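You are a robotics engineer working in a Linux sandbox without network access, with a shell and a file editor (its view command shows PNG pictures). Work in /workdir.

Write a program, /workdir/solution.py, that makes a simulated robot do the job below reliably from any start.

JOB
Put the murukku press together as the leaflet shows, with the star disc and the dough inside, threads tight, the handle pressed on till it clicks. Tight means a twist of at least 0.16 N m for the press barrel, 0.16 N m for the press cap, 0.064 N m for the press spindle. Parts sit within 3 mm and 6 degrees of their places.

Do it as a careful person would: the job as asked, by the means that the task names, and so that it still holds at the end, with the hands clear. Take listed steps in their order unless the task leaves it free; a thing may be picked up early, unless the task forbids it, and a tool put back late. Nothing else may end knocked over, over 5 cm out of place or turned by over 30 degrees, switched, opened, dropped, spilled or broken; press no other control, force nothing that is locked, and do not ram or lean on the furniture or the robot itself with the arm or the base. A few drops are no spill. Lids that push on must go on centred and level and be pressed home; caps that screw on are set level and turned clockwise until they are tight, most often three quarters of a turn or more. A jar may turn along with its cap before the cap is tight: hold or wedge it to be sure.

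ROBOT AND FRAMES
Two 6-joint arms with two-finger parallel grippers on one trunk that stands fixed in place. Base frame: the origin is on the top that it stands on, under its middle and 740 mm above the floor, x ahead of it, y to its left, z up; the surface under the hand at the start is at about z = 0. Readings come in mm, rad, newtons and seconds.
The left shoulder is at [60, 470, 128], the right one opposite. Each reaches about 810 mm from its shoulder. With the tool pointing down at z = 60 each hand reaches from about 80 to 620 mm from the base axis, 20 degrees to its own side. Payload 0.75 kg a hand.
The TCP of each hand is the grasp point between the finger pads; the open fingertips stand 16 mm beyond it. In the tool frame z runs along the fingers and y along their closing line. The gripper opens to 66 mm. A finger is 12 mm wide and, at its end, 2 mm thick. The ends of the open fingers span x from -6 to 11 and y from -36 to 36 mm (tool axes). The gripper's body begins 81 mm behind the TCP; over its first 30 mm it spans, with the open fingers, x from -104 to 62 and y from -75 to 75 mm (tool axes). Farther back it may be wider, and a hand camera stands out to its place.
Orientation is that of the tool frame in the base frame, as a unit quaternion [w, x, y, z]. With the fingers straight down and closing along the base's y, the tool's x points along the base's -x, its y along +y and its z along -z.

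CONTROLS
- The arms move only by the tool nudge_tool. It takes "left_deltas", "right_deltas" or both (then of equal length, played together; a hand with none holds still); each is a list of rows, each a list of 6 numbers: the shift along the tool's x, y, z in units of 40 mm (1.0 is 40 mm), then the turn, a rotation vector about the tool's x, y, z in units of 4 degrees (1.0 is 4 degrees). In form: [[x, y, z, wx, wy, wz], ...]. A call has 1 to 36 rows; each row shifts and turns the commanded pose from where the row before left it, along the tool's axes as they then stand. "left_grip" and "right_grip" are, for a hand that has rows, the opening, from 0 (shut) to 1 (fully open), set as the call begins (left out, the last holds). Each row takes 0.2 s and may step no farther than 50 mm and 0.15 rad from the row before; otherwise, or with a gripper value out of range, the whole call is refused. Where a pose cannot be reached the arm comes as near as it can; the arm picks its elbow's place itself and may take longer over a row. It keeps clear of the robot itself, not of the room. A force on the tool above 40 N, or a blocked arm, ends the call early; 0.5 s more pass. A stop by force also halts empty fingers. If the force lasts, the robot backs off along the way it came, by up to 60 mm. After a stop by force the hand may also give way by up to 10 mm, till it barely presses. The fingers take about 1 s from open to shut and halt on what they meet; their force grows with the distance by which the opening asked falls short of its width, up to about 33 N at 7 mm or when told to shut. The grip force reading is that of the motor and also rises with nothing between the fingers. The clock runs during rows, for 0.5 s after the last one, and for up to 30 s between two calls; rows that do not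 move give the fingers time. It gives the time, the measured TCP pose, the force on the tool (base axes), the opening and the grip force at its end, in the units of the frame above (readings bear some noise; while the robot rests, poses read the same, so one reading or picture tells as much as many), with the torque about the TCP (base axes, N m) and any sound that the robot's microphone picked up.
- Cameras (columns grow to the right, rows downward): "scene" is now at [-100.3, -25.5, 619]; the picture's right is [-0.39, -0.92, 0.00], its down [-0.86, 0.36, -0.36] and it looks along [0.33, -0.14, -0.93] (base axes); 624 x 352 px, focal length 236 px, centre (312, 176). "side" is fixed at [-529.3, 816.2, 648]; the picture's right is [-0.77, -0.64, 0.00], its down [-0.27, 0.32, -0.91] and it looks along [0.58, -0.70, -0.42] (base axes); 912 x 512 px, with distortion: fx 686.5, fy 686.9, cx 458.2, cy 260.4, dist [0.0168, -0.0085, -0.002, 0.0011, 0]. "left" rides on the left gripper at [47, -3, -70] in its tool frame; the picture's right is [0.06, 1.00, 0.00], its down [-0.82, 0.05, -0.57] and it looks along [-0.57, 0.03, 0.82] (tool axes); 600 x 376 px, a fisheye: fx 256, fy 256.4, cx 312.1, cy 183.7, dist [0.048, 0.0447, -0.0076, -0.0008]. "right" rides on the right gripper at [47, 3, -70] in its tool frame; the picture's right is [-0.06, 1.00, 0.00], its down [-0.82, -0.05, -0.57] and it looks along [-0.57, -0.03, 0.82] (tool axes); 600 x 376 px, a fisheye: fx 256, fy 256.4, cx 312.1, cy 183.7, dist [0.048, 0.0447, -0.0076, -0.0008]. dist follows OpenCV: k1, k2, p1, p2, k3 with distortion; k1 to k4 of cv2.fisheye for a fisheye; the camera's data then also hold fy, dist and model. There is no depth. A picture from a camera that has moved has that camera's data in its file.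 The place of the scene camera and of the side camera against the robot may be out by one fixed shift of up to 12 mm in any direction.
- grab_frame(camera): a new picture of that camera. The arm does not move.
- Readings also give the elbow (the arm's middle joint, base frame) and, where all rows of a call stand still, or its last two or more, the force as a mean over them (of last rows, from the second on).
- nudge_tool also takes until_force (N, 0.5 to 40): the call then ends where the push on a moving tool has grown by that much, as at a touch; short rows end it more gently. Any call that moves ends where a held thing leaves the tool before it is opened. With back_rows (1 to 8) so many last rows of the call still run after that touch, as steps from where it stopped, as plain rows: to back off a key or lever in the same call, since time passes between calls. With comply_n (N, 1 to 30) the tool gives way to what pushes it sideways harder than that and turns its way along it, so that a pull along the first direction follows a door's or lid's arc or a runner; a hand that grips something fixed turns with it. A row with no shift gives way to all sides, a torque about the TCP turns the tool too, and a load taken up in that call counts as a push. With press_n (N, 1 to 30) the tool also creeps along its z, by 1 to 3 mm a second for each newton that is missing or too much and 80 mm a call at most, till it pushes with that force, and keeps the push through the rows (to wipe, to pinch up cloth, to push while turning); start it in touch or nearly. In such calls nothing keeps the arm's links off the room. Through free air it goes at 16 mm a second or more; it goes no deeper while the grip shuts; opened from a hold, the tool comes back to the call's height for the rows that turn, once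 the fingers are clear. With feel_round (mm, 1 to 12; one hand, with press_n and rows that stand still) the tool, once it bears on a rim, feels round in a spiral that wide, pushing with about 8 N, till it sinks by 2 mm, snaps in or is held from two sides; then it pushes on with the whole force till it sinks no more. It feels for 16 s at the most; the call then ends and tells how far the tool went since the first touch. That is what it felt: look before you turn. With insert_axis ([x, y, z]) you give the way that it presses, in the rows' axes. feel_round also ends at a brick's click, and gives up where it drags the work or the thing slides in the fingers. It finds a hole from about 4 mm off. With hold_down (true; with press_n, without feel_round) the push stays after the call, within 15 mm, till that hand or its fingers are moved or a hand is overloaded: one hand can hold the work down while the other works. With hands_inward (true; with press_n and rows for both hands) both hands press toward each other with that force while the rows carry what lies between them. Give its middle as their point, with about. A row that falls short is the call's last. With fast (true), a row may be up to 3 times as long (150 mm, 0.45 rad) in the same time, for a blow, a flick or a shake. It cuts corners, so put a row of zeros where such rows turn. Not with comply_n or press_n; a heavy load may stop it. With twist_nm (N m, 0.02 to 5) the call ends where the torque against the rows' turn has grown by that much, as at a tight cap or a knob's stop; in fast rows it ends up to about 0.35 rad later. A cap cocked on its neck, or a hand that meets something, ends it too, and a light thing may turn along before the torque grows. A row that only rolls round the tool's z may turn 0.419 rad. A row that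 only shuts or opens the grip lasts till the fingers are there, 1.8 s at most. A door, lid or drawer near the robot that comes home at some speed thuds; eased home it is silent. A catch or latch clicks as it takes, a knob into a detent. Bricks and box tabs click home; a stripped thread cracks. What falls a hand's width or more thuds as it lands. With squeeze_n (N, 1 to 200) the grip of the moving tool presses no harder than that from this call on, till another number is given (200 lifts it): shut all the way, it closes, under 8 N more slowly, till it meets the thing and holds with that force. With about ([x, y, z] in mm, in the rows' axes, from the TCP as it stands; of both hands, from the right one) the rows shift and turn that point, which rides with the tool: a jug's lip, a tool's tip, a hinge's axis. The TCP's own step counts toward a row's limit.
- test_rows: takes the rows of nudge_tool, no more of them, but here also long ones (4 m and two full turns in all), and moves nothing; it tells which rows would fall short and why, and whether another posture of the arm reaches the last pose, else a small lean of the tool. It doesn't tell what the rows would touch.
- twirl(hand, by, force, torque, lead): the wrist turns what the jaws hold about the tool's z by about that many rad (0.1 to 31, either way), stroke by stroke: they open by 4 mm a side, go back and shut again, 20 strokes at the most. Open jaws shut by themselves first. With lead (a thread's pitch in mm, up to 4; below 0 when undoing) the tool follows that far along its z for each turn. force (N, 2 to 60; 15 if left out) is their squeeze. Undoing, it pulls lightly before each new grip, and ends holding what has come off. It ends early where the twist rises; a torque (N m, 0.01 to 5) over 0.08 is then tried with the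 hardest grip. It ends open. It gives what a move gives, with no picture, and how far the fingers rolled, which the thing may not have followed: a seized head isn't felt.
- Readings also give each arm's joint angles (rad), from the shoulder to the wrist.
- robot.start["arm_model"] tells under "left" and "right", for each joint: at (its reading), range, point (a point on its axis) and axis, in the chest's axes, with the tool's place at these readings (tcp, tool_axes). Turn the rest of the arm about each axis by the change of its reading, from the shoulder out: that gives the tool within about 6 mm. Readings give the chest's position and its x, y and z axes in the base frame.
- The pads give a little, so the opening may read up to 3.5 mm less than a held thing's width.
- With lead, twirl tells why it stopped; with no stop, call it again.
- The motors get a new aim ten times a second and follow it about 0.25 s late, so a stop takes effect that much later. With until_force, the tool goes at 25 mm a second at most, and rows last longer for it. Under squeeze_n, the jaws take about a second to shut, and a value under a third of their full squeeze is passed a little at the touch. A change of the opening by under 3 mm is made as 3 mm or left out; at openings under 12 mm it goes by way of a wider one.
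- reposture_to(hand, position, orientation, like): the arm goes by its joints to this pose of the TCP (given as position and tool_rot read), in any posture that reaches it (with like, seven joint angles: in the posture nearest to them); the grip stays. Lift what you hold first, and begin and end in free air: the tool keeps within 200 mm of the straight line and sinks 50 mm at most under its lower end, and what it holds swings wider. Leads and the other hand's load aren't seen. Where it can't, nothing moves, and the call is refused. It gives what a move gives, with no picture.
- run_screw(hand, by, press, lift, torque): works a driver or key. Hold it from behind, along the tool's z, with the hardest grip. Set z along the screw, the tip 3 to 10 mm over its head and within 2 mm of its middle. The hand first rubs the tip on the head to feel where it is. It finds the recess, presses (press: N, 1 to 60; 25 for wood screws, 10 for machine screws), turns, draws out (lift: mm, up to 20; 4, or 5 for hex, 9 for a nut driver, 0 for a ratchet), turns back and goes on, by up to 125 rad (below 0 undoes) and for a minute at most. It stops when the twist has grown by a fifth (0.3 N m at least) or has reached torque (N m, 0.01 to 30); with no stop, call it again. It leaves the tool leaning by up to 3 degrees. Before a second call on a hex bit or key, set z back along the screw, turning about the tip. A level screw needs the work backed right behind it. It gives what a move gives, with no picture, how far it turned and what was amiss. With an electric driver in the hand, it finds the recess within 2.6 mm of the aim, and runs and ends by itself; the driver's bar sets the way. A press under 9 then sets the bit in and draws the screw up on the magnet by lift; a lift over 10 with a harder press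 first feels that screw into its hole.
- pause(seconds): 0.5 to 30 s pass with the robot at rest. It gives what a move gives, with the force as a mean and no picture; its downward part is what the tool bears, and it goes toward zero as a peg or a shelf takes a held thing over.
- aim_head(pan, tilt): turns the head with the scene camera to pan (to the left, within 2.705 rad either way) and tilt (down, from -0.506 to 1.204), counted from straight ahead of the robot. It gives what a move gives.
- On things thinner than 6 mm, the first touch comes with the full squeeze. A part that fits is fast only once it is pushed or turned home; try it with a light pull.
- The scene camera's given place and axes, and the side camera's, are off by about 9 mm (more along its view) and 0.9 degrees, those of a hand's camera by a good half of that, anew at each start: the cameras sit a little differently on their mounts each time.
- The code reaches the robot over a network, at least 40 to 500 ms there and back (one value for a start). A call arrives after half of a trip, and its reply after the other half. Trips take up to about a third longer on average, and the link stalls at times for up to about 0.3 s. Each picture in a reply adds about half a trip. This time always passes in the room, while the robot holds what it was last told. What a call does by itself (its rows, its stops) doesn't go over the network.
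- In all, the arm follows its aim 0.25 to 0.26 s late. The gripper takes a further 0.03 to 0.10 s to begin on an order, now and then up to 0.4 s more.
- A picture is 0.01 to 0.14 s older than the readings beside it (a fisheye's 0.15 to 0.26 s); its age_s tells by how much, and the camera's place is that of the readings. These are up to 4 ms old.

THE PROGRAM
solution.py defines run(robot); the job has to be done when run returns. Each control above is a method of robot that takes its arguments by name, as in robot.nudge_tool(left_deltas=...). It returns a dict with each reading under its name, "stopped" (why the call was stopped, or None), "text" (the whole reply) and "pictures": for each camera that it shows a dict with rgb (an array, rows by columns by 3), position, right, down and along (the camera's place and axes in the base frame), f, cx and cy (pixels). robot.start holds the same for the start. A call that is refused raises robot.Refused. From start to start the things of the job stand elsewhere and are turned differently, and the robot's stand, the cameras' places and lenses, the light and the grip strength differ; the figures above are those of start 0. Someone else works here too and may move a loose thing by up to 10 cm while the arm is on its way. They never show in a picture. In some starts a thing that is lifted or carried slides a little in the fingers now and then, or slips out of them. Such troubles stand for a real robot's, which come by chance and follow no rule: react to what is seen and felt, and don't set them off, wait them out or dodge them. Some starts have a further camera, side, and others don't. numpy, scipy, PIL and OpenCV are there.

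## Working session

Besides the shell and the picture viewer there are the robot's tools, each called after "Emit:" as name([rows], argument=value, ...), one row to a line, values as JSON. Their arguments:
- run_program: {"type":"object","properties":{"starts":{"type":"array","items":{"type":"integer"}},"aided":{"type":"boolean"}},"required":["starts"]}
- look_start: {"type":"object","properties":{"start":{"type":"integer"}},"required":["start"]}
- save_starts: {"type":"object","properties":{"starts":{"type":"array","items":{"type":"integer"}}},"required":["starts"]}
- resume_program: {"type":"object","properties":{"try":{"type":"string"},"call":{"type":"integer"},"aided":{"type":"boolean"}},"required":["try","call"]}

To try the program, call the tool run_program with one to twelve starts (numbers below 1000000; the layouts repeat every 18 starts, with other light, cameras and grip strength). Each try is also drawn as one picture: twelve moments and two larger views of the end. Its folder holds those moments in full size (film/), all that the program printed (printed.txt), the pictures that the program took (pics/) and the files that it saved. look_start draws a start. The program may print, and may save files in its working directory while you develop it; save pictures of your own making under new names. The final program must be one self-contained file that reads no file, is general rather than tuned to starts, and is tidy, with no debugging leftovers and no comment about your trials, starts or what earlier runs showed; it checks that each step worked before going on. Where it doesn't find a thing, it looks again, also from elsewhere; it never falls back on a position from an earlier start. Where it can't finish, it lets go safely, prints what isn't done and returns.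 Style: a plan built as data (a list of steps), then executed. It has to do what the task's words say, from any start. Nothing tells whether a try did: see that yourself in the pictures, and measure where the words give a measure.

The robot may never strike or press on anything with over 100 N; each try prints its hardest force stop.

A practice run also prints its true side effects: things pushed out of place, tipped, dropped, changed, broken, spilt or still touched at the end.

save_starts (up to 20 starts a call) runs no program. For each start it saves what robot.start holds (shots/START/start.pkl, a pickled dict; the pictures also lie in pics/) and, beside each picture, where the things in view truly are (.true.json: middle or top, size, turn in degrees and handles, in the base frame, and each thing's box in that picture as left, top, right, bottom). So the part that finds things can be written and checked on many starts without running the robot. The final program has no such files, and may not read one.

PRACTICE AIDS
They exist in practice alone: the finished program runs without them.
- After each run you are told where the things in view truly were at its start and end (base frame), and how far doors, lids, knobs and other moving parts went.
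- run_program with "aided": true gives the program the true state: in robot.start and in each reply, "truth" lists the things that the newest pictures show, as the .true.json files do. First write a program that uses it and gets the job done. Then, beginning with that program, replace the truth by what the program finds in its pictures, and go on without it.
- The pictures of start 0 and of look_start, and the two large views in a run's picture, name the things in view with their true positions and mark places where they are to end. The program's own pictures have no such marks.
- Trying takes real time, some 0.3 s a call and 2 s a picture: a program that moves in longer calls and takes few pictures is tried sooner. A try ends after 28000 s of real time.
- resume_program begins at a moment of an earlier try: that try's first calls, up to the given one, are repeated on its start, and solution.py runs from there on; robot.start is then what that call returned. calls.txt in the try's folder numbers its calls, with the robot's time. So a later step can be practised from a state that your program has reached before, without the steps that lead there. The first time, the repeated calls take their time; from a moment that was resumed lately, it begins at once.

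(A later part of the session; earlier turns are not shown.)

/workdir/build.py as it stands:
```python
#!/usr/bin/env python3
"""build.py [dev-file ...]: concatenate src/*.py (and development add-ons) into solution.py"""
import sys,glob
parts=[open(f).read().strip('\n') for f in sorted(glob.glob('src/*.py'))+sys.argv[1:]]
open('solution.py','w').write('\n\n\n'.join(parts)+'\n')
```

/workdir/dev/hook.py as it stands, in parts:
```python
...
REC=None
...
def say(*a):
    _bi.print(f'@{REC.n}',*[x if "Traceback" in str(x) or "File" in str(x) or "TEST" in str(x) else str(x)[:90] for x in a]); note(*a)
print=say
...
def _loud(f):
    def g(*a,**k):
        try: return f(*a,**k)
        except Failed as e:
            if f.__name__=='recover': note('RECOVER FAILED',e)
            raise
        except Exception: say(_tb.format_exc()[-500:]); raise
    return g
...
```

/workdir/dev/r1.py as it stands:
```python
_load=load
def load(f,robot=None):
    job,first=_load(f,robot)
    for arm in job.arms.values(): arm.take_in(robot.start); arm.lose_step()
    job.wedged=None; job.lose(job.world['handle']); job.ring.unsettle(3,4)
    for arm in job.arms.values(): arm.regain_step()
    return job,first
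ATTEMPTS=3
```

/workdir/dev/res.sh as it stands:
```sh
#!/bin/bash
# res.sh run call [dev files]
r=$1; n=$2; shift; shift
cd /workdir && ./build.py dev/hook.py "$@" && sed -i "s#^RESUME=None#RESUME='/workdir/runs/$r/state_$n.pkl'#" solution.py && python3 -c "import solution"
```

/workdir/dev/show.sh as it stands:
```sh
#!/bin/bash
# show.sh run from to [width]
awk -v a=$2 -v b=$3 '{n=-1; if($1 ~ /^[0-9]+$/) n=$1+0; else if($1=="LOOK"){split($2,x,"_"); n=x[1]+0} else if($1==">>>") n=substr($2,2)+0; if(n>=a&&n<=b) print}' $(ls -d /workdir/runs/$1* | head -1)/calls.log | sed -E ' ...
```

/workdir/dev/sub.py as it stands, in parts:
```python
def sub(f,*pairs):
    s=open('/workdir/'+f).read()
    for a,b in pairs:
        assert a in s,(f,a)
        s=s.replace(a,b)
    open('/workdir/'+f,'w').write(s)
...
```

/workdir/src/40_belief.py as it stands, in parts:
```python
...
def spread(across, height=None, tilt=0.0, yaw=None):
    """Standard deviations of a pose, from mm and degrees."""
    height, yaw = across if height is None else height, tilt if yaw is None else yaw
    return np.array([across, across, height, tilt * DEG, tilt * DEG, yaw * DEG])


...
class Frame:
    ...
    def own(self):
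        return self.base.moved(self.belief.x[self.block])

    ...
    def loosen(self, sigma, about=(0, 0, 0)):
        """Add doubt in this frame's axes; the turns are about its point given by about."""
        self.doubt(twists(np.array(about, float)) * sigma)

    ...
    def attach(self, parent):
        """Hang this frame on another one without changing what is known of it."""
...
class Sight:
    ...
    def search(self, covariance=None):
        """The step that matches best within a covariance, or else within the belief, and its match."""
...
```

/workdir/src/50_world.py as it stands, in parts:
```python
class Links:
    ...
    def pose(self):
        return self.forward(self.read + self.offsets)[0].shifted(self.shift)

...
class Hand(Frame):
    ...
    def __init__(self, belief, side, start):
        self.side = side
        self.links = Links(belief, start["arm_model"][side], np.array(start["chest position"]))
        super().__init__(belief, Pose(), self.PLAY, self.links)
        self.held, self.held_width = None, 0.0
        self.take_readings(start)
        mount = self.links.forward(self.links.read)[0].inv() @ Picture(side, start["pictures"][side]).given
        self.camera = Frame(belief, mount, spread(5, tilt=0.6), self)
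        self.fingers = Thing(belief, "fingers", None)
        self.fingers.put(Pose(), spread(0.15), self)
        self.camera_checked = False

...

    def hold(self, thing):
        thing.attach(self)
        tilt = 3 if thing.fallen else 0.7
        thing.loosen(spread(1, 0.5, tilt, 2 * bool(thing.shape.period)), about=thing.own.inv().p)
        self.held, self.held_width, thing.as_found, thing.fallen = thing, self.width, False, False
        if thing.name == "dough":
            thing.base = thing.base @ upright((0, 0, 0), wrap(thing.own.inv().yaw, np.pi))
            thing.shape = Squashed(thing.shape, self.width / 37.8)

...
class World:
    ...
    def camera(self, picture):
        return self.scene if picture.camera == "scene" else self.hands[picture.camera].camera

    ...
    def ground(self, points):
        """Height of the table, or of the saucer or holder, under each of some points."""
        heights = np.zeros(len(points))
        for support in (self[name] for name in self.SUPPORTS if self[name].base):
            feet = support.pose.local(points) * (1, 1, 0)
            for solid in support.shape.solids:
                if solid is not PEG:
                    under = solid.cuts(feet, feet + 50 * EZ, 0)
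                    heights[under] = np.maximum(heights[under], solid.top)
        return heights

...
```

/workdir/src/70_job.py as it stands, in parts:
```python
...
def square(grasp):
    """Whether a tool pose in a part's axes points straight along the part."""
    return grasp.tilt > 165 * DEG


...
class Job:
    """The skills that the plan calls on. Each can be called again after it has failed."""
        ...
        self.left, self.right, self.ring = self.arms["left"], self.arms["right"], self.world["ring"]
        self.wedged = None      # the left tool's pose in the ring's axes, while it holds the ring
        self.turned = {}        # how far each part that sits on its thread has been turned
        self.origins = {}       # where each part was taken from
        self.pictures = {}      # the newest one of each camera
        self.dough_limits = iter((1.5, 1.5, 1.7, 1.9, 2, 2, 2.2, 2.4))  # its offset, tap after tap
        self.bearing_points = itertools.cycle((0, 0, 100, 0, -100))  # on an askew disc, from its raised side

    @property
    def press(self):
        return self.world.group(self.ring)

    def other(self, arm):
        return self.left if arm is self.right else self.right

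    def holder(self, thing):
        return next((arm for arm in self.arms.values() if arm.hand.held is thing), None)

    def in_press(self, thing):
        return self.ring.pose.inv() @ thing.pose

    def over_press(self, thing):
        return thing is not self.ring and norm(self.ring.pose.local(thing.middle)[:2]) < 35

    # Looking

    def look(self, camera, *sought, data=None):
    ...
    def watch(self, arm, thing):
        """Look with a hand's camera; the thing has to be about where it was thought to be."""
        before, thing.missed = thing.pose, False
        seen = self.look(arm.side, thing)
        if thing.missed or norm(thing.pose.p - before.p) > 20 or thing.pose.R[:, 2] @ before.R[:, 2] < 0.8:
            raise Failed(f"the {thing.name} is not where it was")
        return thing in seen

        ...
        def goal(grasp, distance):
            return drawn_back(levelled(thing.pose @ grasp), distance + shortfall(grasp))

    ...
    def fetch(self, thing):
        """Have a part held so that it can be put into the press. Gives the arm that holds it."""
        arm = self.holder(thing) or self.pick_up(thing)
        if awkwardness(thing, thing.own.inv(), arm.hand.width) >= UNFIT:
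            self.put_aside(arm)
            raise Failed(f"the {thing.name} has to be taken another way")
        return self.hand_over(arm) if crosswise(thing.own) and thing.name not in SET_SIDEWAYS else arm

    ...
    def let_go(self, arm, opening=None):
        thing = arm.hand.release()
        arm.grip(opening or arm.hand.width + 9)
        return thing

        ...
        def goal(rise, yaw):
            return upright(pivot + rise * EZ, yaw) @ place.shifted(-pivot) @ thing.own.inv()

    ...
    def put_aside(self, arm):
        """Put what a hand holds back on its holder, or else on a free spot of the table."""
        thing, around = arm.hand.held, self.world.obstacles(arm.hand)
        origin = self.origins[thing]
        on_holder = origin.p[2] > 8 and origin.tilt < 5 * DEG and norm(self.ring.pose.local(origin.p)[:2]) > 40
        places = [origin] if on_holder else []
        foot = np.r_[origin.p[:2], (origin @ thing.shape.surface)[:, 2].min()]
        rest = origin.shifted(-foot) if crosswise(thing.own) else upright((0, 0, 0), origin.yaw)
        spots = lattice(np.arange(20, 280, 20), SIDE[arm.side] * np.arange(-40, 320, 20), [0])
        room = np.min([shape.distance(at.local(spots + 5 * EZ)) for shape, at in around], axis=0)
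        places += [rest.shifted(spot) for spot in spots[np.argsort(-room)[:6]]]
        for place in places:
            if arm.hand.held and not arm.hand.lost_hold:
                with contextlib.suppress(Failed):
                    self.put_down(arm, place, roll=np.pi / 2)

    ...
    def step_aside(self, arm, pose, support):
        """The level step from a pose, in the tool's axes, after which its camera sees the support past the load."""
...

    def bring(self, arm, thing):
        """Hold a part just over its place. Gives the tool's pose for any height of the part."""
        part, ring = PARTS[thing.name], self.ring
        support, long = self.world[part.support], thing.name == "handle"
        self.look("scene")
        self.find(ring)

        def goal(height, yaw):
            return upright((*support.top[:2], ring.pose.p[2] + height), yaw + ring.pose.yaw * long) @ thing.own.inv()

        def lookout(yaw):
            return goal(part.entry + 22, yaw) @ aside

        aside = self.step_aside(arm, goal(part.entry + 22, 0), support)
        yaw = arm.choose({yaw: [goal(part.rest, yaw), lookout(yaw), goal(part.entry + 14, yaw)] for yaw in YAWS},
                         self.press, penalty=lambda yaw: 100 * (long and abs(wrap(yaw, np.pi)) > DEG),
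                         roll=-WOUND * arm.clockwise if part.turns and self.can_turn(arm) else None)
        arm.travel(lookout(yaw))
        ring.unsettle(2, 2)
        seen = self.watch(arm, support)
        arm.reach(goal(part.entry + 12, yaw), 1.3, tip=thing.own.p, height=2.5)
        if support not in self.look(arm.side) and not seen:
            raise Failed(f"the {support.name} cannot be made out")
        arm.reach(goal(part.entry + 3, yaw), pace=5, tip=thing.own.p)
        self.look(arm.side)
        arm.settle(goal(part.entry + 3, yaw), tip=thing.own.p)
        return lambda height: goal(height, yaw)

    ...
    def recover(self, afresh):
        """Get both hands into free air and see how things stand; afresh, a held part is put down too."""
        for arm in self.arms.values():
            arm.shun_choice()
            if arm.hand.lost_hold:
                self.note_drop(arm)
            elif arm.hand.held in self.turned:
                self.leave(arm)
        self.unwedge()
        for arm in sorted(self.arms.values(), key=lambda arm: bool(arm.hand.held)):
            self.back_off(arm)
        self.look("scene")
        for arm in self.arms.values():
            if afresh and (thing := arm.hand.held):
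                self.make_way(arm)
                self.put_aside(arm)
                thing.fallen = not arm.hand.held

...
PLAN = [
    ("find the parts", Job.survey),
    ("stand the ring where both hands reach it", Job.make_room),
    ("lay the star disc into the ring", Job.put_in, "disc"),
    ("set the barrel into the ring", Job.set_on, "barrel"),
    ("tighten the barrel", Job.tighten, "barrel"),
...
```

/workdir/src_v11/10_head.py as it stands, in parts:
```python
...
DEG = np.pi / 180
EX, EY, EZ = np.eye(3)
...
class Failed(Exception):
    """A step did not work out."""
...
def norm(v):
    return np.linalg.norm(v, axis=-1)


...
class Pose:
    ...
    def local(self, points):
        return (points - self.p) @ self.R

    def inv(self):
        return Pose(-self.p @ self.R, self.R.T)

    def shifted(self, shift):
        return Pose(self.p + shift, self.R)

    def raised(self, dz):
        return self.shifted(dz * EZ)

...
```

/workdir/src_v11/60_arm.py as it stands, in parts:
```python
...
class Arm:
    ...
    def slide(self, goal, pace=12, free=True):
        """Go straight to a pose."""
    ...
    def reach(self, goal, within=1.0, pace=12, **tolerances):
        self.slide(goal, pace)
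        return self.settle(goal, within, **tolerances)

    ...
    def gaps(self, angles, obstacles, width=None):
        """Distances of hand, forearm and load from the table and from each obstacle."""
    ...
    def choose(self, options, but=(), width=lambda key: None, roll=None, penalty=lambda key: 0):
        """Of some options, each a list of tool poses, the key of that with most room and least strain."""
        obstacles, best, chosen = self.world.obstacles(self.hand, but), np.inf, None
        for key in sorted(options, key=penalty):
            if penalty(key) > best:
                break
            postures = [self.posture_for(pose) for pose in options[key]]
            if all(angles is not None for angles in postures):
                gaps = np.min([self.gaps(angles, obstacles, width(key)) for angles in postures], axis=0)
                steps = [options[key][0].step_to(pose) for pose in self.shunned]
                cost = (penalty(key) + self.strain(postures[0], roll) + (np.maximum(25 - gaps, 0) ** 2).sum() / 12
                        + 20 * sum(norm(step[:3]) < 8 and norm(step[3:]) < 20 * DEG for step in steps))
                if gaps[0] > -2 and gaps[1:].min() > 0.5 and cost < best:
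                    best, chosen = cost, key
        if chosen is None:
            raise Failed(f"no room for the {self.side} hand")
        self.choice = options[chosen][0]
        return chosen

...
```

```bash
cd /workdir && python - <<'EOF'
import re,glob
for f in sorted(glob.glob('runs/0[3-7]*/calls.log')):
    held=None; out=[]
    L=open(f).read()
    if 'TEST' in L: continue
    for l in L.split('\n'):
        if re.search(r'_grip: 0.0',l): held=True
        if re.search(r'_grip: (1.0|0\.[1-9])',l): held=None
        if held and 'LOOK' in l and 'scene' not in l:
            for n,a,b in re.findall(r' (hand|spin|cap|pist|barr|doug|disc):\S*?MOVED\[([^\]]*)\]\[([^\]]*)\]',l):
                if abs(int(a.split(',')[2]))>=4: out.append(f'{n}[{a}][{b}]')
        m=re.search(r': the (\w+) (did not go in|slipped|did not take)',l)
        if m: out.append(m[1][:4]+'!'+m[2][-5:])
    if any('[' in o or 'go in' in o for o in out): print(f[5:8],f.split('start')[1][:-10],' '.join(out))
EOF
```

```text
030 24 barr!go in
030 27 hand!go in hand!go in
030 31 doug[0,0,8][0,0,0]
036 23 barr!go in
039 41 barr!go in
039 42 spin[-3,-1,12][0,-3,0]
039 43 doug[1,0,5][0,1,0] spin!ipped
039 44 barr!go in
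042 45 disc!ipped pist[0,0,9][0,0,0] pist!ipped
052 67 hand!go in hand!go in hand!go in hand!go in hand!go in hand!go in hand!go in hand!go in
052 68 disc[6,0,-4][3,-8,0]
052 71 hand!ipped hand!ipped hand!go in hand!go in
052 76 disc!ipped barr!go in
068 81 barr!go in barr!go in
068 85 barr[2,0,6][0,1,0] pist[-1,-1,6][0,0,0]
068 88 pist!go in
068 89 doug[0,0,5][0,0,0]
069 84 barr!go in
```

```bash
cd /workdir && python - <<'EOF'
exec(open('dev/sub.py').read())
sub('src/50_world.py',('''        self.held, self.held_width = None, 0.0
''','''        self.held, self.held_width, self.held_at = None, 0.0, None
'''),('''    def hold(self, thing):
        thing.attach(self)
        tilt = 3 if thing.fallen else 0.7
        thing.loosen(spread(1, 0.5, tilt, 2 * bool(thing.shape.period)), about=thing.own.inv().p)
        self.held, self.held_width, thing.as_found, thing.fallen = thing, self.width, False, False
''','''    @property
    def load_slid(self):
        return self.held is not None and norm(self.held.own.inv().p - self.held_at) > 4

    def hold(self, thing):
        thing.attach(self)
        self.held, self.held_width, self.held_at = thing, self.width, thing.own.inv().p
        tilt = 3 if thing.fallen else 0.7
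        thing.loosen(spread(1, 0.5, tilt, 2 * bool(thing.shape.period)), about=self.held_at)
        thing.as_found = thing.fallen = False
'''),('''heights[under] = np.maximum(heights[under], solid.top)''','''heights[under] = np.maximum(heights[under], support.pose.p[2] + solid.top)'''))
sub('src/60_arm.py',('''                        + 20 * sum(norm(step[:3]) < 8 and norm(step[3:]) < 20 * DEG for step in steps))
                if gaps[0] > -2 and gaps[1:].min() > 0.5 and cost < best:''','''                        + 20 * sum(norm(step[:3]) < 8 and norm(step[3:]) < 20 * DEG for step in steps)
                        + 60 * (gaps[1:].min() < 0.5))
                if gaps[0] > -2 and gaps[1:].min() > -0.8 and cost < best:'''))
sub('src/70_job.py',('''        on_holder = origin.p[2] > 8 and origin.tilt < 5 * DEG and norm(self.ring.pose.local(origin.p)[:2]) > 40
        places = [origin] if on_holder else []
''','''        on_holder = origin.p[2] > 3 and origin.tilt < 5 * DEG and norm(self.ring.pose.local(origin.p)[:2]) > 40
        places = [origin] if on_holder and thing.name != "handle" else []   # its peg is hard to hit
'''),('''        aside = self.step_aside(arm, goal(part.entry + 22, 0), support)
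''','''        self.check_grip(arm)
        aside = self.step_aside(arm, goal(part.entry + 22, 0), support)
'''),('''        seen = self.watch(arm, support)
        arm.reach(goal(part.entry + 12''','''        seen = self.watch(arm, support)
        self.check_grip(arm)
        arm.reach(goal(part.entry + 12'''),('''    def bring(self, arm, thing):
''','''    def check_grip(self, arm):
        """A handle that has slid may also have rolled, and its bar hides that from the camera."""
        thing = arm.hand.held
        if thing.name == "handle" and square(thing.own) and arm.hand.load_slid:
            raise Failed("the handle slid in the fingers")

    def bring(self, arm, thing):
'''),('''        """Get both hands into free air and see how things stand; afresh, a held part is put down too."""
''','''        """Get both hands into free air and see how things stand. Afresh, or if it slid, a held part is put down."""
'''),('''            if afresh and (thing := arm.hand.held):''','''            if (thing := arm.hand.held) and (afresh or arm.hand.load_slid):'''))
EOF
cat > dev/s1.py <<'EOF'
# practice only: grip a part 10 mm higher than is believed, once
SLIDE=['handle']
_th=Job.take_hold
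def _th2(self,arm,thing,width):
    if thing.name not in SLIDE: return _th(self,arm,thing,width)
    SLIDE.remove(thing.name); z=arm.hand.pose.p[2]; arm.reach(arm.hand.pose.raised(10),height=.7); d=arm.hand.pose.p[2]-z
    _th(self,arm,thing,width); thing.base=thing.base.shifted(-d*EZ); arm.hand.held_at=thing.own.inv().p; say('TEST slide',d)
Job.take_hold=_th2
EOF
awk 'length>120' src/*.py; dev/res.sh 071_start1005 427 dev/s1.py
```

```text
(no output)
```

Emit:
resume_program(try="071_start1005", call=427, aided=true)

```text
start 1005: the program ran to its end; ended at 1260 s after 175 calls; force stops 0; side effects: none; picture: runs/073_start1005/film.png
truly, at the start (base frame, mm): press foot ring middle [127.0, 33.0, 12.0], turned -99.0 degrees; star disc middle [-8.0, 238.0, 28.0], turned -80.0 degrees; roll of dough middle [225.0, 325.0, 40.0], turned -71.0 degrees; press piston middle [-32.0, -91.0, 16.0], turned -109.0 degrees; press barrel middle [224.0, 168.0, 53.0], turned -78.0 degrees; press cap middle [116.0, -144.0, 13.0], turned -94.0 degrees; press spindle middle [244.0, -10.0, 63.0], turned -83.0 degrees; press handle middle [257.0, -124.0, 28.0], turned -83.0 degrees; steel saucer middle [225.0, 325.0, 6.0], turned -71.0 degrees; murukku press leaflet middle [435.0, 108.0, 133.0], turned -88.0 degrees; fine-hole disc middle [-21.0, 320.0, 28.0], turned -80.0 degrees
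truly, at the end (base frame, mm): press foot ring middle [107.0, 5.0, 12.0], turned -111.0 degrees; star disc middle [107.0, 5.0, 6.0], turned -98.0 degrees; roll of dough middle [107.0, 4.0, 42.0], turned -126.0 degrees; press piston middle [108.0, 5.0, 93.0], turned -152.0 degrees; press barrel middle [107.0, 5.0, 60.0], turned -113.0 degrees; press cap middle [107.0, 5.0, 115.0], turned 17.0 degrees; press spindle middle [107.0, 5.0, 160.0], turned 85.0 degrees; press handle middle [107.0, 5.0, 214.0], turned -111.0 degrees; steel saucer middle [225.0, 325.0, 6.0], turned -71.0 degrees; fine-hole disc middle [-21.0, 320.0, 28.0], turned -80.0 degrees; ribbon disc middle [6.0, 156.0, 28.0], turned -80.0 degrees; disc holder middle [-8.0, 238.0, 13.0], turned -80.0 degrees; spindle holder middle [252.0, -85.0, 19.0], turned -83.0 degrees; murukku press leaflet middle [435.0, 108.0, 133.0], turned -88.0 degrees
@443 TEST slide 9.595810935785124
@446 set the handle onto the spindle: the handle slid in the fingers
@483 set the handle onto the spindle: the handle slipped out of the right hand
@512 set the handle onto the spindle: the handle slid in the fingers
```

```bash
cd /workdir && dev/show.sh 073_start1005 442 515 170 | grep -E "^ +L|>>>|grip: |stopped" | sed -E 's/ (spinH|sauc|discH|cap|ring):[^ ]*//g; s/ring@.*//; s/ f=[^ ]*//; s/ t=[^ ]*//' | cut -c1-150
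```

```text
442 {right: 1, right_grip: 0.0, sq: 200} p=[258.7,-125.7,44.4] w=16.2 g=32.7 
>>> @443 TEST slide 9.595810935785124
  L445_right d=0.1/0.0 hand:0.99[4.3,0.5,-0.2]MOVED[0,1,9][-1,0,0]
>>> @445 pick_up handle est[ -69.4 -186.    71.2] t1.1 y-153 turned=0.00 | hand@445 [256, -125] yaw-83 z71 t0 
>>> @445 fetch handle est[ -69.4 -186.    71.2] t1.1 y-153 turned=0.00 | hand@445 [256, -125] yaw-83 z71 t0 
  L446_scene d=0.3/0.0 spin:0.88[3.1,0.6,0.1] hand:0.89[4.2,0.3,-0.4]
>>> @446 set the handle onto the spindle: the handle slid in the fingers
  L448_scene d=0.2/0.0 spin:0.88[3.1,0.6,0.1] hand:0.89[4.1,0.3,-0.5]
  L452_right d=0.0/0.0 hand:0.98[3.2,0.9,-0.5]
458 {right: 1, right_grip: 0.38, sq: 200} p=[41.1,-204.7,32.6] w=25.2 g=0.0 
  L461_right d=0.2/0.0 hand:0.97[3.4,0.7,-0.0]
  L462_scene d=0.1/0.0 spin:0.88[3.0,0.7,0.0] hand:0.86[3.3,0.5,-0.0]
463 {right: 1, right_grip: 1.0, sq: 200} p=[40.5,-204.5,62.7] w=66.0 g=0.1 
  L466_right d=0.8/0.1 hand:0.98[3.3,0.0,0.0]
>>> @466 examine handle est[-221.3   -8.8   -0.8] t0.0 y-152 turned=0.00 | hand@466 [37, -204] yaw-83 z0 t0 
467 {right: 1, right_grip: 0.62, sq: 200} p=[43.6,-207.5,94.6] w=41.0 g=0.1 
  L470_right d=0.5/0.1 hand:0.97[3.6,0.0,0.0]
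  L472_right d=0.1/0.1 hand:0.97[3.6,0.4,0.0]
  L474_right d=0.2/0.1 hand:0.95[3.5,0.6,0.0]
  L477_right d=0.3/0.1 hand:0.99[3.5,0.7,0.0]
478 {right: 1, right_grip: 0.0, sq: 200} p=[41.2,-206.2,24.2] w=16.8 g=33.3 
  L481_right d=0.0/0.0 hand:0.99[3.0,1.4,0.2]
>>> @481 pick_up handle est[-222.1   -8.5   58.4] t0.4 y-152 turned=0.00 | hand@481 [37, -206] yaw-83 z59 t0 
>>> @481 fetch handle est[-222.1   -8.5   58.4] t0.4 y-152 turned=0.00 | hand@481 [37, -206] yaw-83 z59 t0 
  L482_scene d=0.0/0.0 spin:0.85[3.0,0.9,0.0]
483 {right: 36} p=[53.2,-147.6,128.5] w=0.0 g=19.1 stopped in row 12 (right hand): the held thing left the tool; the commanded pose is now the
>>> @483 set the handle onto the spindle: the handle slipped out of the right hand
484 {right: 1, right_grip: 1.0, sq: 200} p=[53.3,-147.6,128.2] w=66.0 g=0.1 
  L486_scene d=0.0/0.0 spin:0.88[3.0,0.9,0.0] MISS hand(m0.91,c0.4)!
  L487_scene d=0.0/0.0 spin:0.88[2.9,0.9,-0.0] MISS hand(m1.16,c0.5)!
  L488_scene d=0.0/0.0 spin:0.88[2.9,0.9,-0.0] MISS hand(m1.13,c0.7)!
  L490_right d=0.8/0.1 hand:0.98[3.7,1.1,-0.0]MOVED[-4,-20,0][0,0,-7]
491 {right: 1, right_grip: 1.0, sq: 200} p=[53.7,-146.8,161.2] w=66.0 g=0.0 
  L494_right d=0.4/0.1 hand:0.94[3.7,1.4,-0.1]
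>>> @494 examine handle est[-181.9   -1.5   -0.7] t0.0 y-124 turned=0.00 | hand@494 [44, -166] yaw-55 z0 t0 
495 {right: 1, right_grip: 0.62, sq: 200} p=[47.9,-166.8,97.9] w=41.0 g=0.1 
  L498_right d=0.2/0.1 hand:0.96[3.5,1.1,-0.0]
  L500_right d=0.1/0.0 hand:0.97[3.2,1.4,-0.0]
  L504_right d=0.0/0.0 hand:0.99[3.4,1.5,-0.0]
  L507_right d=0.2/0.1 hand:0.98[3.2,1.6,-0.0]
508 {right: 1, right_grip: 0.0, sq: 200} p=[48.1,-168.2,25.5] w=16.8 g=33.0 
  L511_right d=0.0/0.0 hand:0.98[4.6,1.8,-0.5]MOVED[0,0,14][0,0,0]
>>> @511 pick_up handle est[-185.1   -1.5   41.8] t1.1 y-124 turned=0.00 | hand@511 [42, -169] yaw-55 z40 t14 
>>> @511 fetch handle est[-185.1   -1.5   41.8] t1.1 y-124 turned=0.00 | hand@511 [42, -169] yaw-55 z40 t14 
  L512_scene d=0.0/0.0 spin:0.85[2.8,0.9,0.0]
>>> @512 set the handle onto the spindle: the handle slid in the fingers
  L513_scene d=0.0/0.0 spin:0.88[2.8,0.9,0.0]
```

```bash
cd /workdir && sed -i '/^ATTEMPTS/d' dev/r1.py && sed -i 's/^    job.wedged=None;/    job.wedged=None;/' dev/r1.py && dev/res.sh 071_start1005 427 dev/r1.py; cat > dev/dd.sh <<'EOF'
for r in "$@"; do echo -n "$r "; grep -E "^DD|DOUGH|STEP" runs/$r/calls.log | awk '/^DD/{split($3,a,","); x+=a[1]; y+=a[2]; n++; next} {if(n) printf "(%.1f,%.1f) ",x/n,y/n; x=y=n=0} /STEP/{printf "|%s ",substr($4,1,1) substr($6,1,3); next} {gsub(/.*DOUGH /,""); gsub(/ true.*/,""); printf "<%s> ",$0}' | sed 's/.*|pdou//'; echo; done
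EOF
chmod +x dev/dd.sh; dev/dd.sh 071_start1004 071_start1005 $(cd runs; ls -d 069*); ls runs/070_start1004/pics | grep png | sed 's/.png//g' | awk -F_ '$1>195 && $1<300' | tr '\n' ' '
```

```text
071_start1004  (-2.0,0.0) |hdou (-2.0,0.0) <[-2.  -0.2] 2.0> (-0.8,-0.6) <[-0.2 -0.5] 0.6> |ppis (0.0,-1.0) |scap (0.3,-1.1) |tcap (1.7,-2.0) |sspi (2.0,-2.0) |tspi (1.0,-2.0) |shan (1.0,-2.0) |phan (1.0,-2.0) |than 
071_start1005  (1.0,-1.0) |hdou (1.0,-1.0) <[ 0.2 -0.8] 0.8> |ppis (0.9,-1.0) |scap (0.0,-1.0) |tcap (0.2,-1.0) |sspi (1.0,-1.0) |tspi (0.3,-1.0) |shan (0.0,-1.0) |phan (0.0,-1.0) |than 
069_start84  (0.0,0.0) |hdou (0.0,0.0) <[-0.2  0.5] 0.6> |ppis (0.0,0.0) |scap (0.0,0.0) |tcap (0.1,0.1) |sspi (1.0,0.0) |tspi (0.0,0.6) |shan (0.0,0.0) |phan (0.0,0.0) |than 
069_start90  (-2.1,2.0) |hdou (-2.0,2.0) <[-2.5  1.2] 2.8> (-1.4,-0.4) <[-0.5 -1.8] 1.8> (-0.4,-1.9) <[ 0.5 -1.2] 1.3> |ppis (0.0,-2.0) |scap (0.0,-1.9) |tcap (-0.1,-1.8) |sspi (-0.9,-1.9) |tspi (-0.1,-1.0) |shan (-1.0,-1.0) |phan (-0.2,-1.0) |than 
069_start91  (-2.0,1.0) |hdou (-2.0,1.0) <[-2.2  1. ] 2.5> (-0.9,0.4) <[-1.2 -0.2] 1.3> |ppis (0.0,0.0) |scap (0.0,0.0) |tcap (0.0,0.0) |sspi (0.0,0.0) |tspi (0.0,0.0) |shan (0.0,0.0) |phan (0.0,0.0) |than 
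069_start92  (-2.0,3.0) |hdou (-2.0,3.0) <[-2.   2.2] 3.0> (-0.4,0.7) <[ 1.2 -1. ] 1.6> (0.4,-0.4) <[-0.5  0.2] 0.6> |ppis (0.0,0.0) |scap (0.0,0.0) |tcap (-0.0,0.3) |sspi (-0.1,0.0) |tspi (-0.6,0.0) |shan (0.0,0.0) |phan (0.0,0.0) |than 
069_start93  (-1.0,0.0) |hdou (-1.0,0.0) <[-1.  0.] 1.0> |ppis (-1.0,0.0) |scap (-0.9,0.0) |tcap (-0.7,0.3) |sspi (0.0,0.1) |tspi (-0.5,0.1) |shan (0.0,0.0) |phan (0.0,0.0) |than 
069_start94  (-1.0,0.0) |hdou (-1.0,0.0) <[ 0.  -1.2] 1.2> |ppis (-1.0,0.0) |scap (-1.0,-0.1) |tcap (-0.8,0.0) |sspi (-0.0,-0.1) |tspi (-0.1,-0.6) |shan (-1.0,0.0) |phan (-1.0,0.0) |than 
069_start95  (0.0,2.0) |hdou (0.0,2.0) <[-0.2  1.2] 1.3> |ppis (0.0,2.0) |scap (-0.1,2.0) |tcap (-1.0,2.0) |sspi (-1.0,2.0) |tspi (-0.3,1.6) |shan (0.0,1.0) |phan (0.0,1.0) |than 
069_start96  (-2.0,3.0) |hdou (-2.0,3.0) <[-2.   2.2] 3.0> (-0.7,1.3) <[0. 0.] 0.0> |ppis (0.0,0.0) |scap (0.0,0.0) |tcap (0.6,0.0) |sspi (0.0,0.0) |tspi (0.1,0.3) |shan (1.0,-0.1) |phan (1.0,-0.1) |than 
208_scene 214_left 217_left 219_left 222_left 226_left 227_scene 229_left 231_left 234_left 236_left 244_left 246_left 248_left 254_left 262_left 265_left 266_scene 272_right 274_right 277_right 281_right 285_right 286_scene 288_right 291_right 295_right 297_right 
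```

Emit:
resume_program(try="070_start1005", call=547, aided=true)

```text
start 1005: the program ran to its end; ended at 1355 s after 97 calls; force stops 0; side effects: none; picture: runs/074_start1005/film.png
truly, at the start (base frame, mm): press foot ring middle [127.0, 33.0, 12.0], turned -99.0 degrees; star disc middle [-8.0, 238.0, 28.0], turned -80.0 degrees; roll of dough middle [225.0, 325.0, 40.0], turned -71.0 degrees; press piston middle [-32.0, -91.0, 16.0], turned -109.0 degrees; press barrel middle [224.0, 168.0, 53.0], turned -78.0 degrees; press cap middle [116.0, -144.0, 13.0], turned -94.0 degrees; press spindle middle [244.0, -10.0, 63.0], turned -83.0 degrees; press handle middle [257.0, -124.0, 28.0], turned -83.0 degrees; steel saucer middle [225.0, 325.0, 6.0], turned -71.0 degrees; murukku press leaflet middle [435.0, 108.0, 133.0], turned -88.0 degrees; fine-hole disc middle [-21.0, 320.0, 28.0], turned -80.0 degrees
truly, at the end (base frame, mm): press foot ring middle [108.0, 5.0, 12.0], turned -113.0 degrees; press barrel middle [108.0, 5.0, 60.0], turned -118.0 degrees; press cap middle [108.0, 5.0, 115.0], turned 18.0 degrees; press spindle middle [108.0, 5.0, 160.0], turned 87.0 degrees; press handle middle [108.0, 5.0, 214.0], turned -114.0 degrees; steel saucer middle [225.0, 325.0, 6.0], turned -71.0 degrees; fine-hole disc middle [-21.0, 320.0, 28.0], turned -80.0 degrees; ribbon disc middle [6.0, 156.0, 28.0], turned -80.0 degrees; disc holder middle [-8.0, 238.0, 13.0], turned -80.0 degrees; spindle holder middle [253.0, -84.0, 19.0], turned -83.0 degrees; murukku press leaflet middle [435.0, 108.0, 133.0], turned -88.0 degrees
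```

```bash
cd /workdir && n=$(grep -n "STEP tighten the cap" runs/071_start1004/calls.log | cut -d: -f1); tail -n +$((n-14)) runs/071_start1004/calls.log | sed '/STEP set the spindle/,$d' | grep -vE "LOOK" | sed -E 's/ t=[0-9.]+ / /; s/ w=.*g=[^ ]*//; s/>>> @[0-9]+ //; s/est\[.*\| //; s/stopped in row ([0-9]+).*/STOP\1/; s/right/r/g; s/left/l/g; s/, squeeze_n: [0-9]+//' | grep -v "{l:" | grep -v "{r: 2}" | cut -c1-110 | awk '/^DD/{printf " DD%s",$3; next} {printf "\n%s",$0}' | head -42
```

```text
 DD0,-1
286 nudge {r: 7} p=[132.5,-11.3,136.6] f=[-0.9,0.0,-1.6] t=[-0.04,-0.02,-0.02]  DD0,-1
bring cap cap@287 [129, -3] yaw-22 z115 t0 ring@287 [129, -2] yaw-73 z0 t0 DD2,-2
288 nudge {r: 5} p=[133.9,-10.6,127.6] f=[-0.2,-0.3,-0.6] t=[-0.02,0.2,0.04]  DD2,-2
289 nudge {r: 5} p=[134.2,-10.6,127.3] f=[1.4,-0.2,11.0] t=[0.19,0.07,-0.05]  DD2,-2
290 nudge {r: 5} p=[134.2,-10.5,127.3] f=[0.7,0.0,7.1] t=[0.03,0.09,-0.02]  DD2,-2
STEP tighten the cap cpu=36
set_on cap cap@291 [130, -3] yaw-22 z106 t0 ring@291 [130, -3] yaw-73 z0 t0 DD2,-2 DD2,-2 DD2,-2 DD2,-2 DD2,-2 DD2,-2 DD2,-2 DD2,-2 DD2,-2 DD2,-2
301 nudge {r: 5} p=[134.2,-10.5,127.4] f=[0.2,-0.4,2.1] t=[0.09,0.05,0.01]  DD1,-2
302 nudge {r: 36, twist_nm: 0.12} p=[133.7,-11.0,126.6] f=[-1.6,-3.0,-3.4] t=[0.1,0.04,0.08]  DD1,-2
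303 nudge {r: 2, twist_nm: 0.12} p=[133.7,-11.5,126.4] f=[-0.1,-1.9,-3.1] t=[0.15,0.09,0.06] 
stroke cap cap@303 [129, -3] yaw18 z105 t1 ring@303 [129, -4] yaw-75 z0 t1 DD1,-3
304 nudge {r: 5} p=[133.7,-12.4,125.8] f=[-0.3,-1.7,-0.7] t=[0.14,-0.06,-0.04]  DD1,-2
305 nudge {r: 1, r_grip: 1.0} p=[133.7,-11.3,125.8] f=[-0.9,0.2,0.9] t=[-0.03,0.01,0.02]  DD1,-2 DD1,-2
307 nudge {r: 10} p=[133.7,-11.2,153.9] f=[0.3,0.5,-0.8] t=[0.05,0.0,0.01]  DD1,-2 DD1,-2
309 nudge {r: 36} p=[133.6,-10.7,154.3] f=[0.7,3.6,0.7] t=[0.0,0.05,-0.05]  DD1,-2
310 nudge {r: 36} p=[133.5,-11.6,154.9] f=[0.0,1.3,-0.2] t=[0.04,-0.02,-0.05]  DD1,-2
311 nudge {r: 5} p=[133.6,-11.2,155.0] f=[0.2,-1.3,-1.4] t=[0.03,-0.01,-0.04]  DD1,-2 DD1,-2
313 nudge {r: 12} p=[133.4,-10.5,128.9] f=[-0.7,-1.5,0.6] t=[0.01,0.01,0.02]  DD1,-2
314 nudge {r: 5} p=[133.5,-10.8,127.1] f=[-0.1,1.1,0.0] t=[-0.02,0.0,0.01]  DD1,-2
315 nudge {r: 1, r_grip: 0.0} p=[133.3,-10.8,127.1] f=[0.1,-0.7,0.0] t=[0.01,-0.05,-0.01]  DD1,-2
grip_in_press cap cap@316 [129, -5] yaw18 z104 t0 ring@316 [129, -5] yaw-75 z0 t0 DD1,-2
317 nudge {r: 5} p=[133.3,-10.8,127.1] f=[-0.5,-1.5,4.7] t=[-0.03,-0.09,-0.01]  DD2,-2
318 nudge {r: 36, twist_nm: 0.12} p=[132.4,-10.7,125.3] f=[0.1,0.7,3.0] t=[-0.08,0.34,0.11]  DD2,-2
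319 nudge {r: 3, twist_nm: 0.12} p=[132.3,-10.6,125.2] f=[-0.7,0.4,5.9] t=[-0.18,0.38,0.09] 
stroke cap cap@319 [128, -5] yaw46 z103 t0 ring@319 [128, -5] yaw-76 z0 t0 DD2,-2
320 nudge {r: 5} p=[132.3,-11.0,125.2] f=[-0.7,0.5,0.4] t=[-0.04,0.02,0.02]  DD2,-2
321 nudge {r: 1, r_grip: 1.0} p=[132.3,-11.0,125.2] f=[0.0,-1.3,-0.6] t=[0.03,0.0,0.03]  DD2,-2 DD2,-2
323 nudge {r: 10} p=[132.5,-11.1,152.0] f=[0.0,1.3,-0.3] t=[-0.05,-0.02,0.01]  DD2,-2 DD2,-2
325 nudge {r: 36} p=[133.0,-11.0,151.8] f=[-0.1,4.2,-0.1] t=[-0.03,0.05,-0.04]  DD2,-2
326 nudge {r: 36} p=[133.4,-11.3,152.8] f=[0.4,2.2,0.1] t=[0.01,0.03,-0.03]  DD2,-2
327 nudge {r: 5} p=[133.4,-11.1,152.8] f=[-0.7,-0.2,0.0] t=[-0.05,0.02,-0.04]  DD2,-2 DD2,-2
329 nudge {r: 12} p=[132.6,-9.8,127.1] f=[0.2,0.5,0.8] t=[0.02,0.02,0.03]  DD2,-2
330 nudge {r: 5} p=[132.2,-11.0,126.8] f=[0.9,2.5,0.0] t=[-0.07,-0.03,0.03]  DD2,-2
331 nudge {r: 5} p=[134.0,-10.0,125.8] f=[0.1,1.4,0.5] t=[0.04,0.03,0.04]  DD2,-2
332 nudge {r: 1, r_grip: 0.0} p=[132.8,-10.5,125.8] f=[0.8,2.2,-0.5] t=[-0.09,-0.02,-0.01]  DD2,-2
grip_in_press cap cap@333 [128, -5] yaw46 z103 t0 ring@333 [128, -5] yaw-75 z0 t0 DD2,-2
334 nudge {r: 5} p=[132.8,-10.5,125.8] f=[0.4,-0.2,5.5] t=[0.0,0.0,0.04]  DD2,-2
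335 nudge {r: 5, twist_nm: 0.12} p=[133.3,-10.9,125.6] f=[1.6,-0.9,5.3] t=[0.11,0.09,0.08]  DD2,-2
336 nudge {r: 5} p=[133.3,-10.9,125.6] f=[0.8,-0.3,6.3] t=[0.15,0.12,0.01]  DD2,-3
337 nudge {r: 36, twist_nm: 0.25} p=[129.8,-10.9,125.4] f=[-0.2,1.2,4.6] t=[-0.08,0.01,0.06] STOP17
stroke cap cap@337 [124, -4] yaw-24 z102 t0 ring@337 [124, -4] yaw-82 z0 t0 DD2,-2
```

```bash
cd /workdir && n=$(grep -n "STEP set the cap" runs/071_start1004/calls.log | cut -d: -f1); tail -n +$((n-3)) runs/071_start1004/calls.log | sed '/STEP tighten the cap/,$d' | sed -E 's/ w=.*g=[^ ]*//; s/>>> @[0-9]+ //; s/est\[.*\| //; s/ (spinH|sauc|discH|hand|spin):[^ ]*//g; s/right/r/g; s/ t=\[[^ ]*//' | cut -c1-140 | awk '/^DD/{printf " DD%s:%s",$2,$3; next} {printf "\n%s",$0}' | (head -4; tail -19)
```

```text
 DD263:0,-1
   LOOK 263_r d=0.3/0.0 pist:0.73[3.1,2.9,-0.6] barr:0.64[3.7,2.0,0.2] MISS ring(m0.35,c0.4)
inspect piston pist@263 [129, -1] yaw-62 z77 t0 ring@263 [129, -2] yaw-73 z0 t0
STEP set the cap onto the barrel t=540.7 cpu=32 DD264:0,-1
```

```bash
cd /workdir && n=$(grep -n "STEP set the cap" runs/071_start1004/calls.log | cut -d: -f1); tail -n +$((n-3)) runs/071_start1004/calls.log | sed '/STEP tighten the cap/,$d' | sed -E 's/ w=.*g=[^ ]*//; s/>>> @[0-9]+ //; s/est\[.*\| //; s/ (spinH|sauc|discH|hand|spin):[^ ]*//g; s/right/r/g; s/ t=\[[^ ]*//' | cut -c1-140 | awk '/^DD/{printf " DD%s:%s",$2,$3; next} {printf "\n%s",$0}' | tail -16
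```

```text
   LOOK 279_r d=0.9/0.2 cap:0.84[6.3,0.6,0.5]
pick_up cap cap@279 [32, -234] yaw-127 z56 t1 ring@279 [129, -2] yaw-73 z0 t0
fetch cap cap@279 [32, -234] yaw-127 z56 t1 ring@279 [129, -2] yaw-73 z0 t0 DD280:0,-1
   LOOK 280_scene d=0.1/0.0 barr:0.70[4.1,2.1,0.2] ring:0.84[4.0,2.1,0.7] DD281:0,-1
281 nudge {r: 28} t=575.1 p=[118.8,-31.6,156.0] f=[-0.1,2.2,0.0]  DD282:0,-1
   LOOK 282_r d=0.4/0.1 cap:0.66[4.2,3.6,0.4] barr:0.68[3.5,2.1,0.2] DD283:0,-1
283 nudge {r: 8} t=578.2 p=[132.6,-13.0,145.1] f=[-0.4,-2.6,-2.2]  DD284:0,-1
284 nudge {r: 5} t=579.9 p=[132.8,-11.0,145.1] f=[0.4,0.5,-2.0]  DD285:0,-1
   LOOK 285_r d=0.2/0.1 cap:0.61[3.9,3.3,0.7] ring:0.86[3.9,1.8,0.7] DD286:0,-1
286 nudge {r: 7} t=582.6 p=[132.5,-11.3,136.6] f=[-0.9,0.0,-1.6]  DD287:0,-1
   LOOK 287_r d=0.4/0.1 cap:0.60[3.4,2.9,0.5] ring:0.86[4.0,1.8,0.7]
bring cap cap@287 [129, -3] yaw-22 z115 t0 ring@287 [129, -2] yaw-73 z0 t0 DD288:2,-2
288 nudge {r: 5} t=584.8 p=[133.9,-10.6,127.6] f=[-0.2,-0.3,-0.6]  DD289:2,-2
289 nudge {r: 5} t=586.6 p=[134.2,-10.6,127.3] f=[1.4,-0.2,11.0]  DD290:2,-2
290 nudge {r: 5} t=588.4 p=[134.2,-10.5,127.3] f=[0.7,0.0,7.1]  DD291:2,-2
   LOOK 291_r d=0.2/0.1 cap:0.59[4.1,3.8,1.0] ring:0.75[3.5,2.4,0.7]
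```

```bash
cd /workdir && cat > dev/c1.py <<'EOF'
def _probe(self):
    thing=self.world['cap']; arm=self.fetch(thing); goal=self.bring(arm,thing); T=REC.truth
    def tell(h):
        self.robot.grab_frame(camera='scene')
        c=lambda n: np.array(T[n][1]['centre'])
        say('TEST',h,'est z %.1f'%self.in_press(thing).p[2],'cap',c('cap'),T['cap'][1]['tilt'],'ring',c('ring')[:2],T['ring'][1]['tilt'],'barrel',c('barrel')[:2],'dough',c('dough')[:2],arm.reply['right_force'],arm.reply['right_position'])
    tell(0)
    for h in (112,110,109,108,107,106,105):
        arm.slide(goal(h),1.5,free=False); tell(h)
PLAN[8:]=[("set the cap onto the barrel",_loud(_probe))]
EOF
dev/res.sh 071_start1004 263 dev/c1.py; grep -c . runs/071_start1004/calls.txt
```

```text
467
```

Emit:
resume_program(try="071_start1004", call=263, aided=true)

```text
start 1004: the program ran to its end; ended at 598 s after 41 calls; force stops 0; side effects: mp cap is still touched; picture: runs/075_start1004/film.png
truly, at the start (base frame, mm): press foot ring middle [143.0, 78.0, 12.0], turned -75.0 degrees; star disc middle [29.0, 229.0, 28.0], turned -87.0 degrees; roll of dough middle [230.0, 351.0, 40.0], turned -105.0 degrees; press piston middle [20.0, -100.0, 16.0], turned -65.0 degrees; press barrel middle [222.0, 223.0, 53.0], turned -67.0 degrees; press cap middle [31.0, -232.0, 13.0], turned -127.0 degrees; press spindle middle [145.0, -99.0, 63.0], turned -94.0 degrees; press handle middle [137.0, -214.0, 28.0], turned -94.0 degrees; murukku press leaflet middle [426.0, -80.0, 133.0], turned -107.0 degrees; steel saucer middle [230.0, 351.0, 6.0], turned -105.0 degrees; spindle holder middle [139.0, -174.0, 19.0], turned -94.0 degrees; ribbon disc middle [34.0, 146.0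, 28.0], turned -87.0 degrees; fine-hole disc middle [25.0, 312.0, 28.0], turned -87.0 degrees; disc holder middle [29.0, 229.0, 13.0], turned -87.0 degrees
truly, at the end (base frame, mm): press foot ring middle [129.0, -2.0, 12.0], turned -73.0 degrees; star disc middle [130.0, -1.0, 6.0], turned -59.0 degrees; roll of dough middle [129.0, -5.0, 42.0], turned -163.0 degrees; press piston middle [130.0, -2.0, 93.0], turned -65.0 degrees; press barrel middle [129.0, -2.0, 60.0], turned -90.0 degrees; press cap middle [129.0, -2.0, 119.0], turned -20.0 degrees; press spindle middle [145.0, -99.0, 63.0], turned -94.0 degrees; press handle middle [137.0, -214.0, 28.0], turned -94.0 degrees; ribbon disc middle [34.0, 146.0, 28.0], turned -87.0 degrees; spindle holder middle [139.0, -174.0, 19.0], turned -94.0 degrees; fine-hole disc middle [25.0, 312.0, 28.0], turned -87.0 degrees; steel saucer middle [230.0, 351.0, 6.0], turned -105.0 degrees; disc holder middle [29.0, 229.0, 13.0], turned -87.0 degrees; murukku press leaflet middle [426.0, -80.0, 133.0], turned -107.0 degrees
@290 TEST 0 est z 115.9 cap [129.  -2. 129.] 0 ring [129.  -2.] 0 barrel [129.  -2.] dough [129.  -3.] [0.8, 0.7, -1.5] [133.8, -9.4, 137.9]
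@292 TEST 112 est z 111.7 cap [129.  -2. 125.] 0 ring [129.  -2.] 0 barrel [129.  -2.] dough [129.  -3.] [-0.4, 1.8, -0.3] [133.8, -9.0, 133.7]
@294 TEST 110 est z 110.6 cap [129.  -2. 124.] 0 ring [129.  -2.] 0 barrel [129.  -2.] dough [129.  -3.] [-0.4, 0.8, -0.6] [134.1, -9.0, 132.5]
@296 TEST 109 est z 109.2 cap [129.  -3. 123.] 0 ring [129.  -2.] 0 barrel [129.  -2.] dough [129.  -3.] [0.3, -0.7, 0.5] [133.8, -9.8, 131.2]
@298 TEST 108 est z 106.7 cap [129.  -2. 120.] 1 ring [129.  -2.] 0 barrel [129.  -2.] dough [129.  -5.] [-0.4, -0.9, -1.4] [133.7, -9.6, 128.7]
@300 TEST 107 est z 106.1 cap [129.  -2. 119.] 0 ring [129.  -2.] 0 barrel [129.  -2.] dough [129.  -5.] [0.6, 3.4, 1.6] [133.6, -9.5, 128.1]
@302 TEST 106 est z 106.2 cap [129.  -2. 119.] 0 ring [129.  -2.] 0 barrel [129.  -2.] dough [129.  -5.] [1.2, 4.0, 1.8] [133.6, -9.5, 128.1]
@304 TEST 105 est z 106.2 cap [129.  -2. 119.] 0 ring [129.  -2.] 0 barrel [129.  -2.] dough [129.  -5.] [1.6, 3.0, 2.6] [133.6, -9.5, 128.1]
```

```bash
cd /workdir && cat > dev/c1.py <<'EOF'
def _probe(self):
    thing=self.world['cap']; arm=self.fetch(thing); goal=self.bring(arm,thing); T=REC.truth
    def tell(h):
        self.robot.grab_frame(camera='scene')
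        c=lambda n: np.array(T[n][1]['centre'])
        say('TEST',h,'%.1f'%self.in_press(thing).p[2],'cap',c('cap'),T['cap'][1]['tilt'],'ring',c('ring')[:2],'dough',c('dough')[:2],T['dough'][1]['tilt'],'pist',c('piston')[:2],'disc',c('disc')[:2],self.world.heard)
    arm.slide(goal(110),3,free=False); tell(110)
    self.let_go(arm,66); tell('let go')
PLAN[8:]=[("set the cap onto the barrel",_loud(_probe))]
EOF
dev/res.sh 071_start1004 263 dev/c1.py
```

```text
(no output)
```

Emit:
resume_program(try="071_start1004", call=263, aided=true)

```text
start 1004: the program ran to its end; ended at 955 s after 255 calls; force stops 0; side effects: none; picture: runs/076_start1004/film.png
truly, at the start (base frame, mm): press foot ring middle [143.0, 78.0, 12.0], turned -75.0 degrees; star disc middle [29.0, 229.0, 28.0], turned -87.0 degrees; roll of dough middle [230.0, 351.0, 40.0], turned -105.0 degrees; press piston middle [20.0, -100.0, 16.0], turned -65.0 degrees; press barrel middle [222.0, 223.0, 53.0], turned -67.0 degrees; press cap middle [31.0, -232.0, 13.0], turned -127.0 degrees; press spindle middle [145.0, -99.0, 63.0], turned -94.0 degrees; press handle middle [137.0, -214.0, 28.0], turned -94.0 degrees; murukku press leaflet middle [426.0, -80.0, 133.0], turned -107.0 degrees; steel saucer middle [230.0, 351.0, 6.0], turned -105.0 degrees; spindle holder middle [139.0, -174.0, 19.0], turned -94.0 degrees; ribbon disc middle [34.0, 146.0, 28.0], turned -87.0 degrees; fine-hole disc middle [25.0, 312.0, 28.0], turned -87.0 degrees; disc holder middle [29.0, 229.0, 13.0], turned -87.0 degrees
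truly, at the end (base frame, mm): press foot ring middle [130.0, -2.0, 12.0], turned -74.0 degrees; press piston middle [129.0, -2.0, 93.0], turned -62.0 degrees; press barrel middle [130.0, -2.0, 60.0], turned -91.0 degrees; press cap middle [259.0, 35.0, 13.0], turned -66.0 degrees; press spindle middle [145.0, -99.0, 63.0], turned -94.0 degrees; press handle middle [137.0, -214.0, 28.0], turned -94.0 degrees; fine-hole disc middle [25.0, 312.0, 28.0], turned -87.0 degrees; spindle holder middle [139.0, -174.0, 19.0], turned -94.0 degrees; steel saucer middle [230.0, 351.0, 6.0], turned -105.0 degrees; disc holder middle [29.0, 229.0, 13.0], turned -87.0 degrees; ribbon disc middle [34.0, 146.0, 28.0], turned -87.0 degrees; murukku press leaflet middle [426.0, -80.0, 133.0], turned -107.0 degrees
                                                                                                        ~^^^^^^^^^
  File "solution.py", line 2798, in <lambda>
    c=lambda n: np.array(T[n][1]['centre'])
                         ~^^^
KeyError: 'dough'

@419 set the cap onto the barrel: 'dough'
@465 .py", line 2799, in tell
    say('TEST',h,'%.1f'%self.in_press(thing).p[2],'cap',c('cap'),T['cap'][1]['tilt'],'ring',c('ring')[:2],'dough',c('dough')[:2],T['dough'][1]['tilt'],'pist',c('piston')[:2],'disc',c('disc')[:2],self.world.heard)
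                                                                                                                  ~^^^^^^^^^
  File "solution.py", line 2798, in <lambda>
    c=lambda n: np.array(T[n][1]['centre'])
                         ~^^^
KeyError: 'dough'

@465 set the cap onto the barrel: 'dough'
@476 .py", line 2799, in tell
    say('TEST',h,'%.1f'%self.in_press(thing).p[2],'cap',c('cap'),T['cap'][1]['tilt'],'ring',c('ring')[:2],'dough',c('dough')[:2],T['dough'][1]['tilt'],'pist',c('piston')[:2],'disc',c('disc')[:2],self.world.heard)
                                                                                                                  ~^^^^^^^^^
  File "solution.py", line 2798, in <lambda>
    c=lambda n: np.array(T[n][1]['centre'])
                         ~^^^
KeyError: 'dough'

@476 set the cap onto the barrel: 'dough'
@489 .py", line 2799, in tell
    say('TEST',h,'%.1f'%self.in_press(thing).p[2],'cap',c('cap'),T['cap'][1]['tilt'],'ring',c('ring')[:2],'dough',c('dough')[:2],T['dough'][1]['tilt'],'pist',c('piston')[:2],'disc',c('disc')[:2],self.world.heard)
                                                                                                                  ~^^^^^^^^^
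  File "solution.py", line 2798, in <lambda>
    c=lambda n: np.array(T[n][1]['centre'])
                         ~^^^
KeyError: 'dough'

@489 set the cap onto the barrel: 'dough'
@502 .py", line 2799, in tell
    say('TEST',h,'%.1f'%self.in_press(thing).p[2],'cap',c('cap'),T['cap'][1]['tilt'],'ring',c('ring')[:2],'dough',c('dough')[:2],T['dough'][1]['tilt'],'pist',c('piston')[:2],'disc',c('disc')[:2],self.world.heard)
                                                                                                                  ~^^^^^^^^^
  File "solution.py", line 2798, in <lambda>
    c=lambda n: np.array(T[n][1]['centre'])
                         ~^^^
KeyError: 'dough'

@502 set the cap onto the barrel: 'dough'
@518 GAVE UP
```

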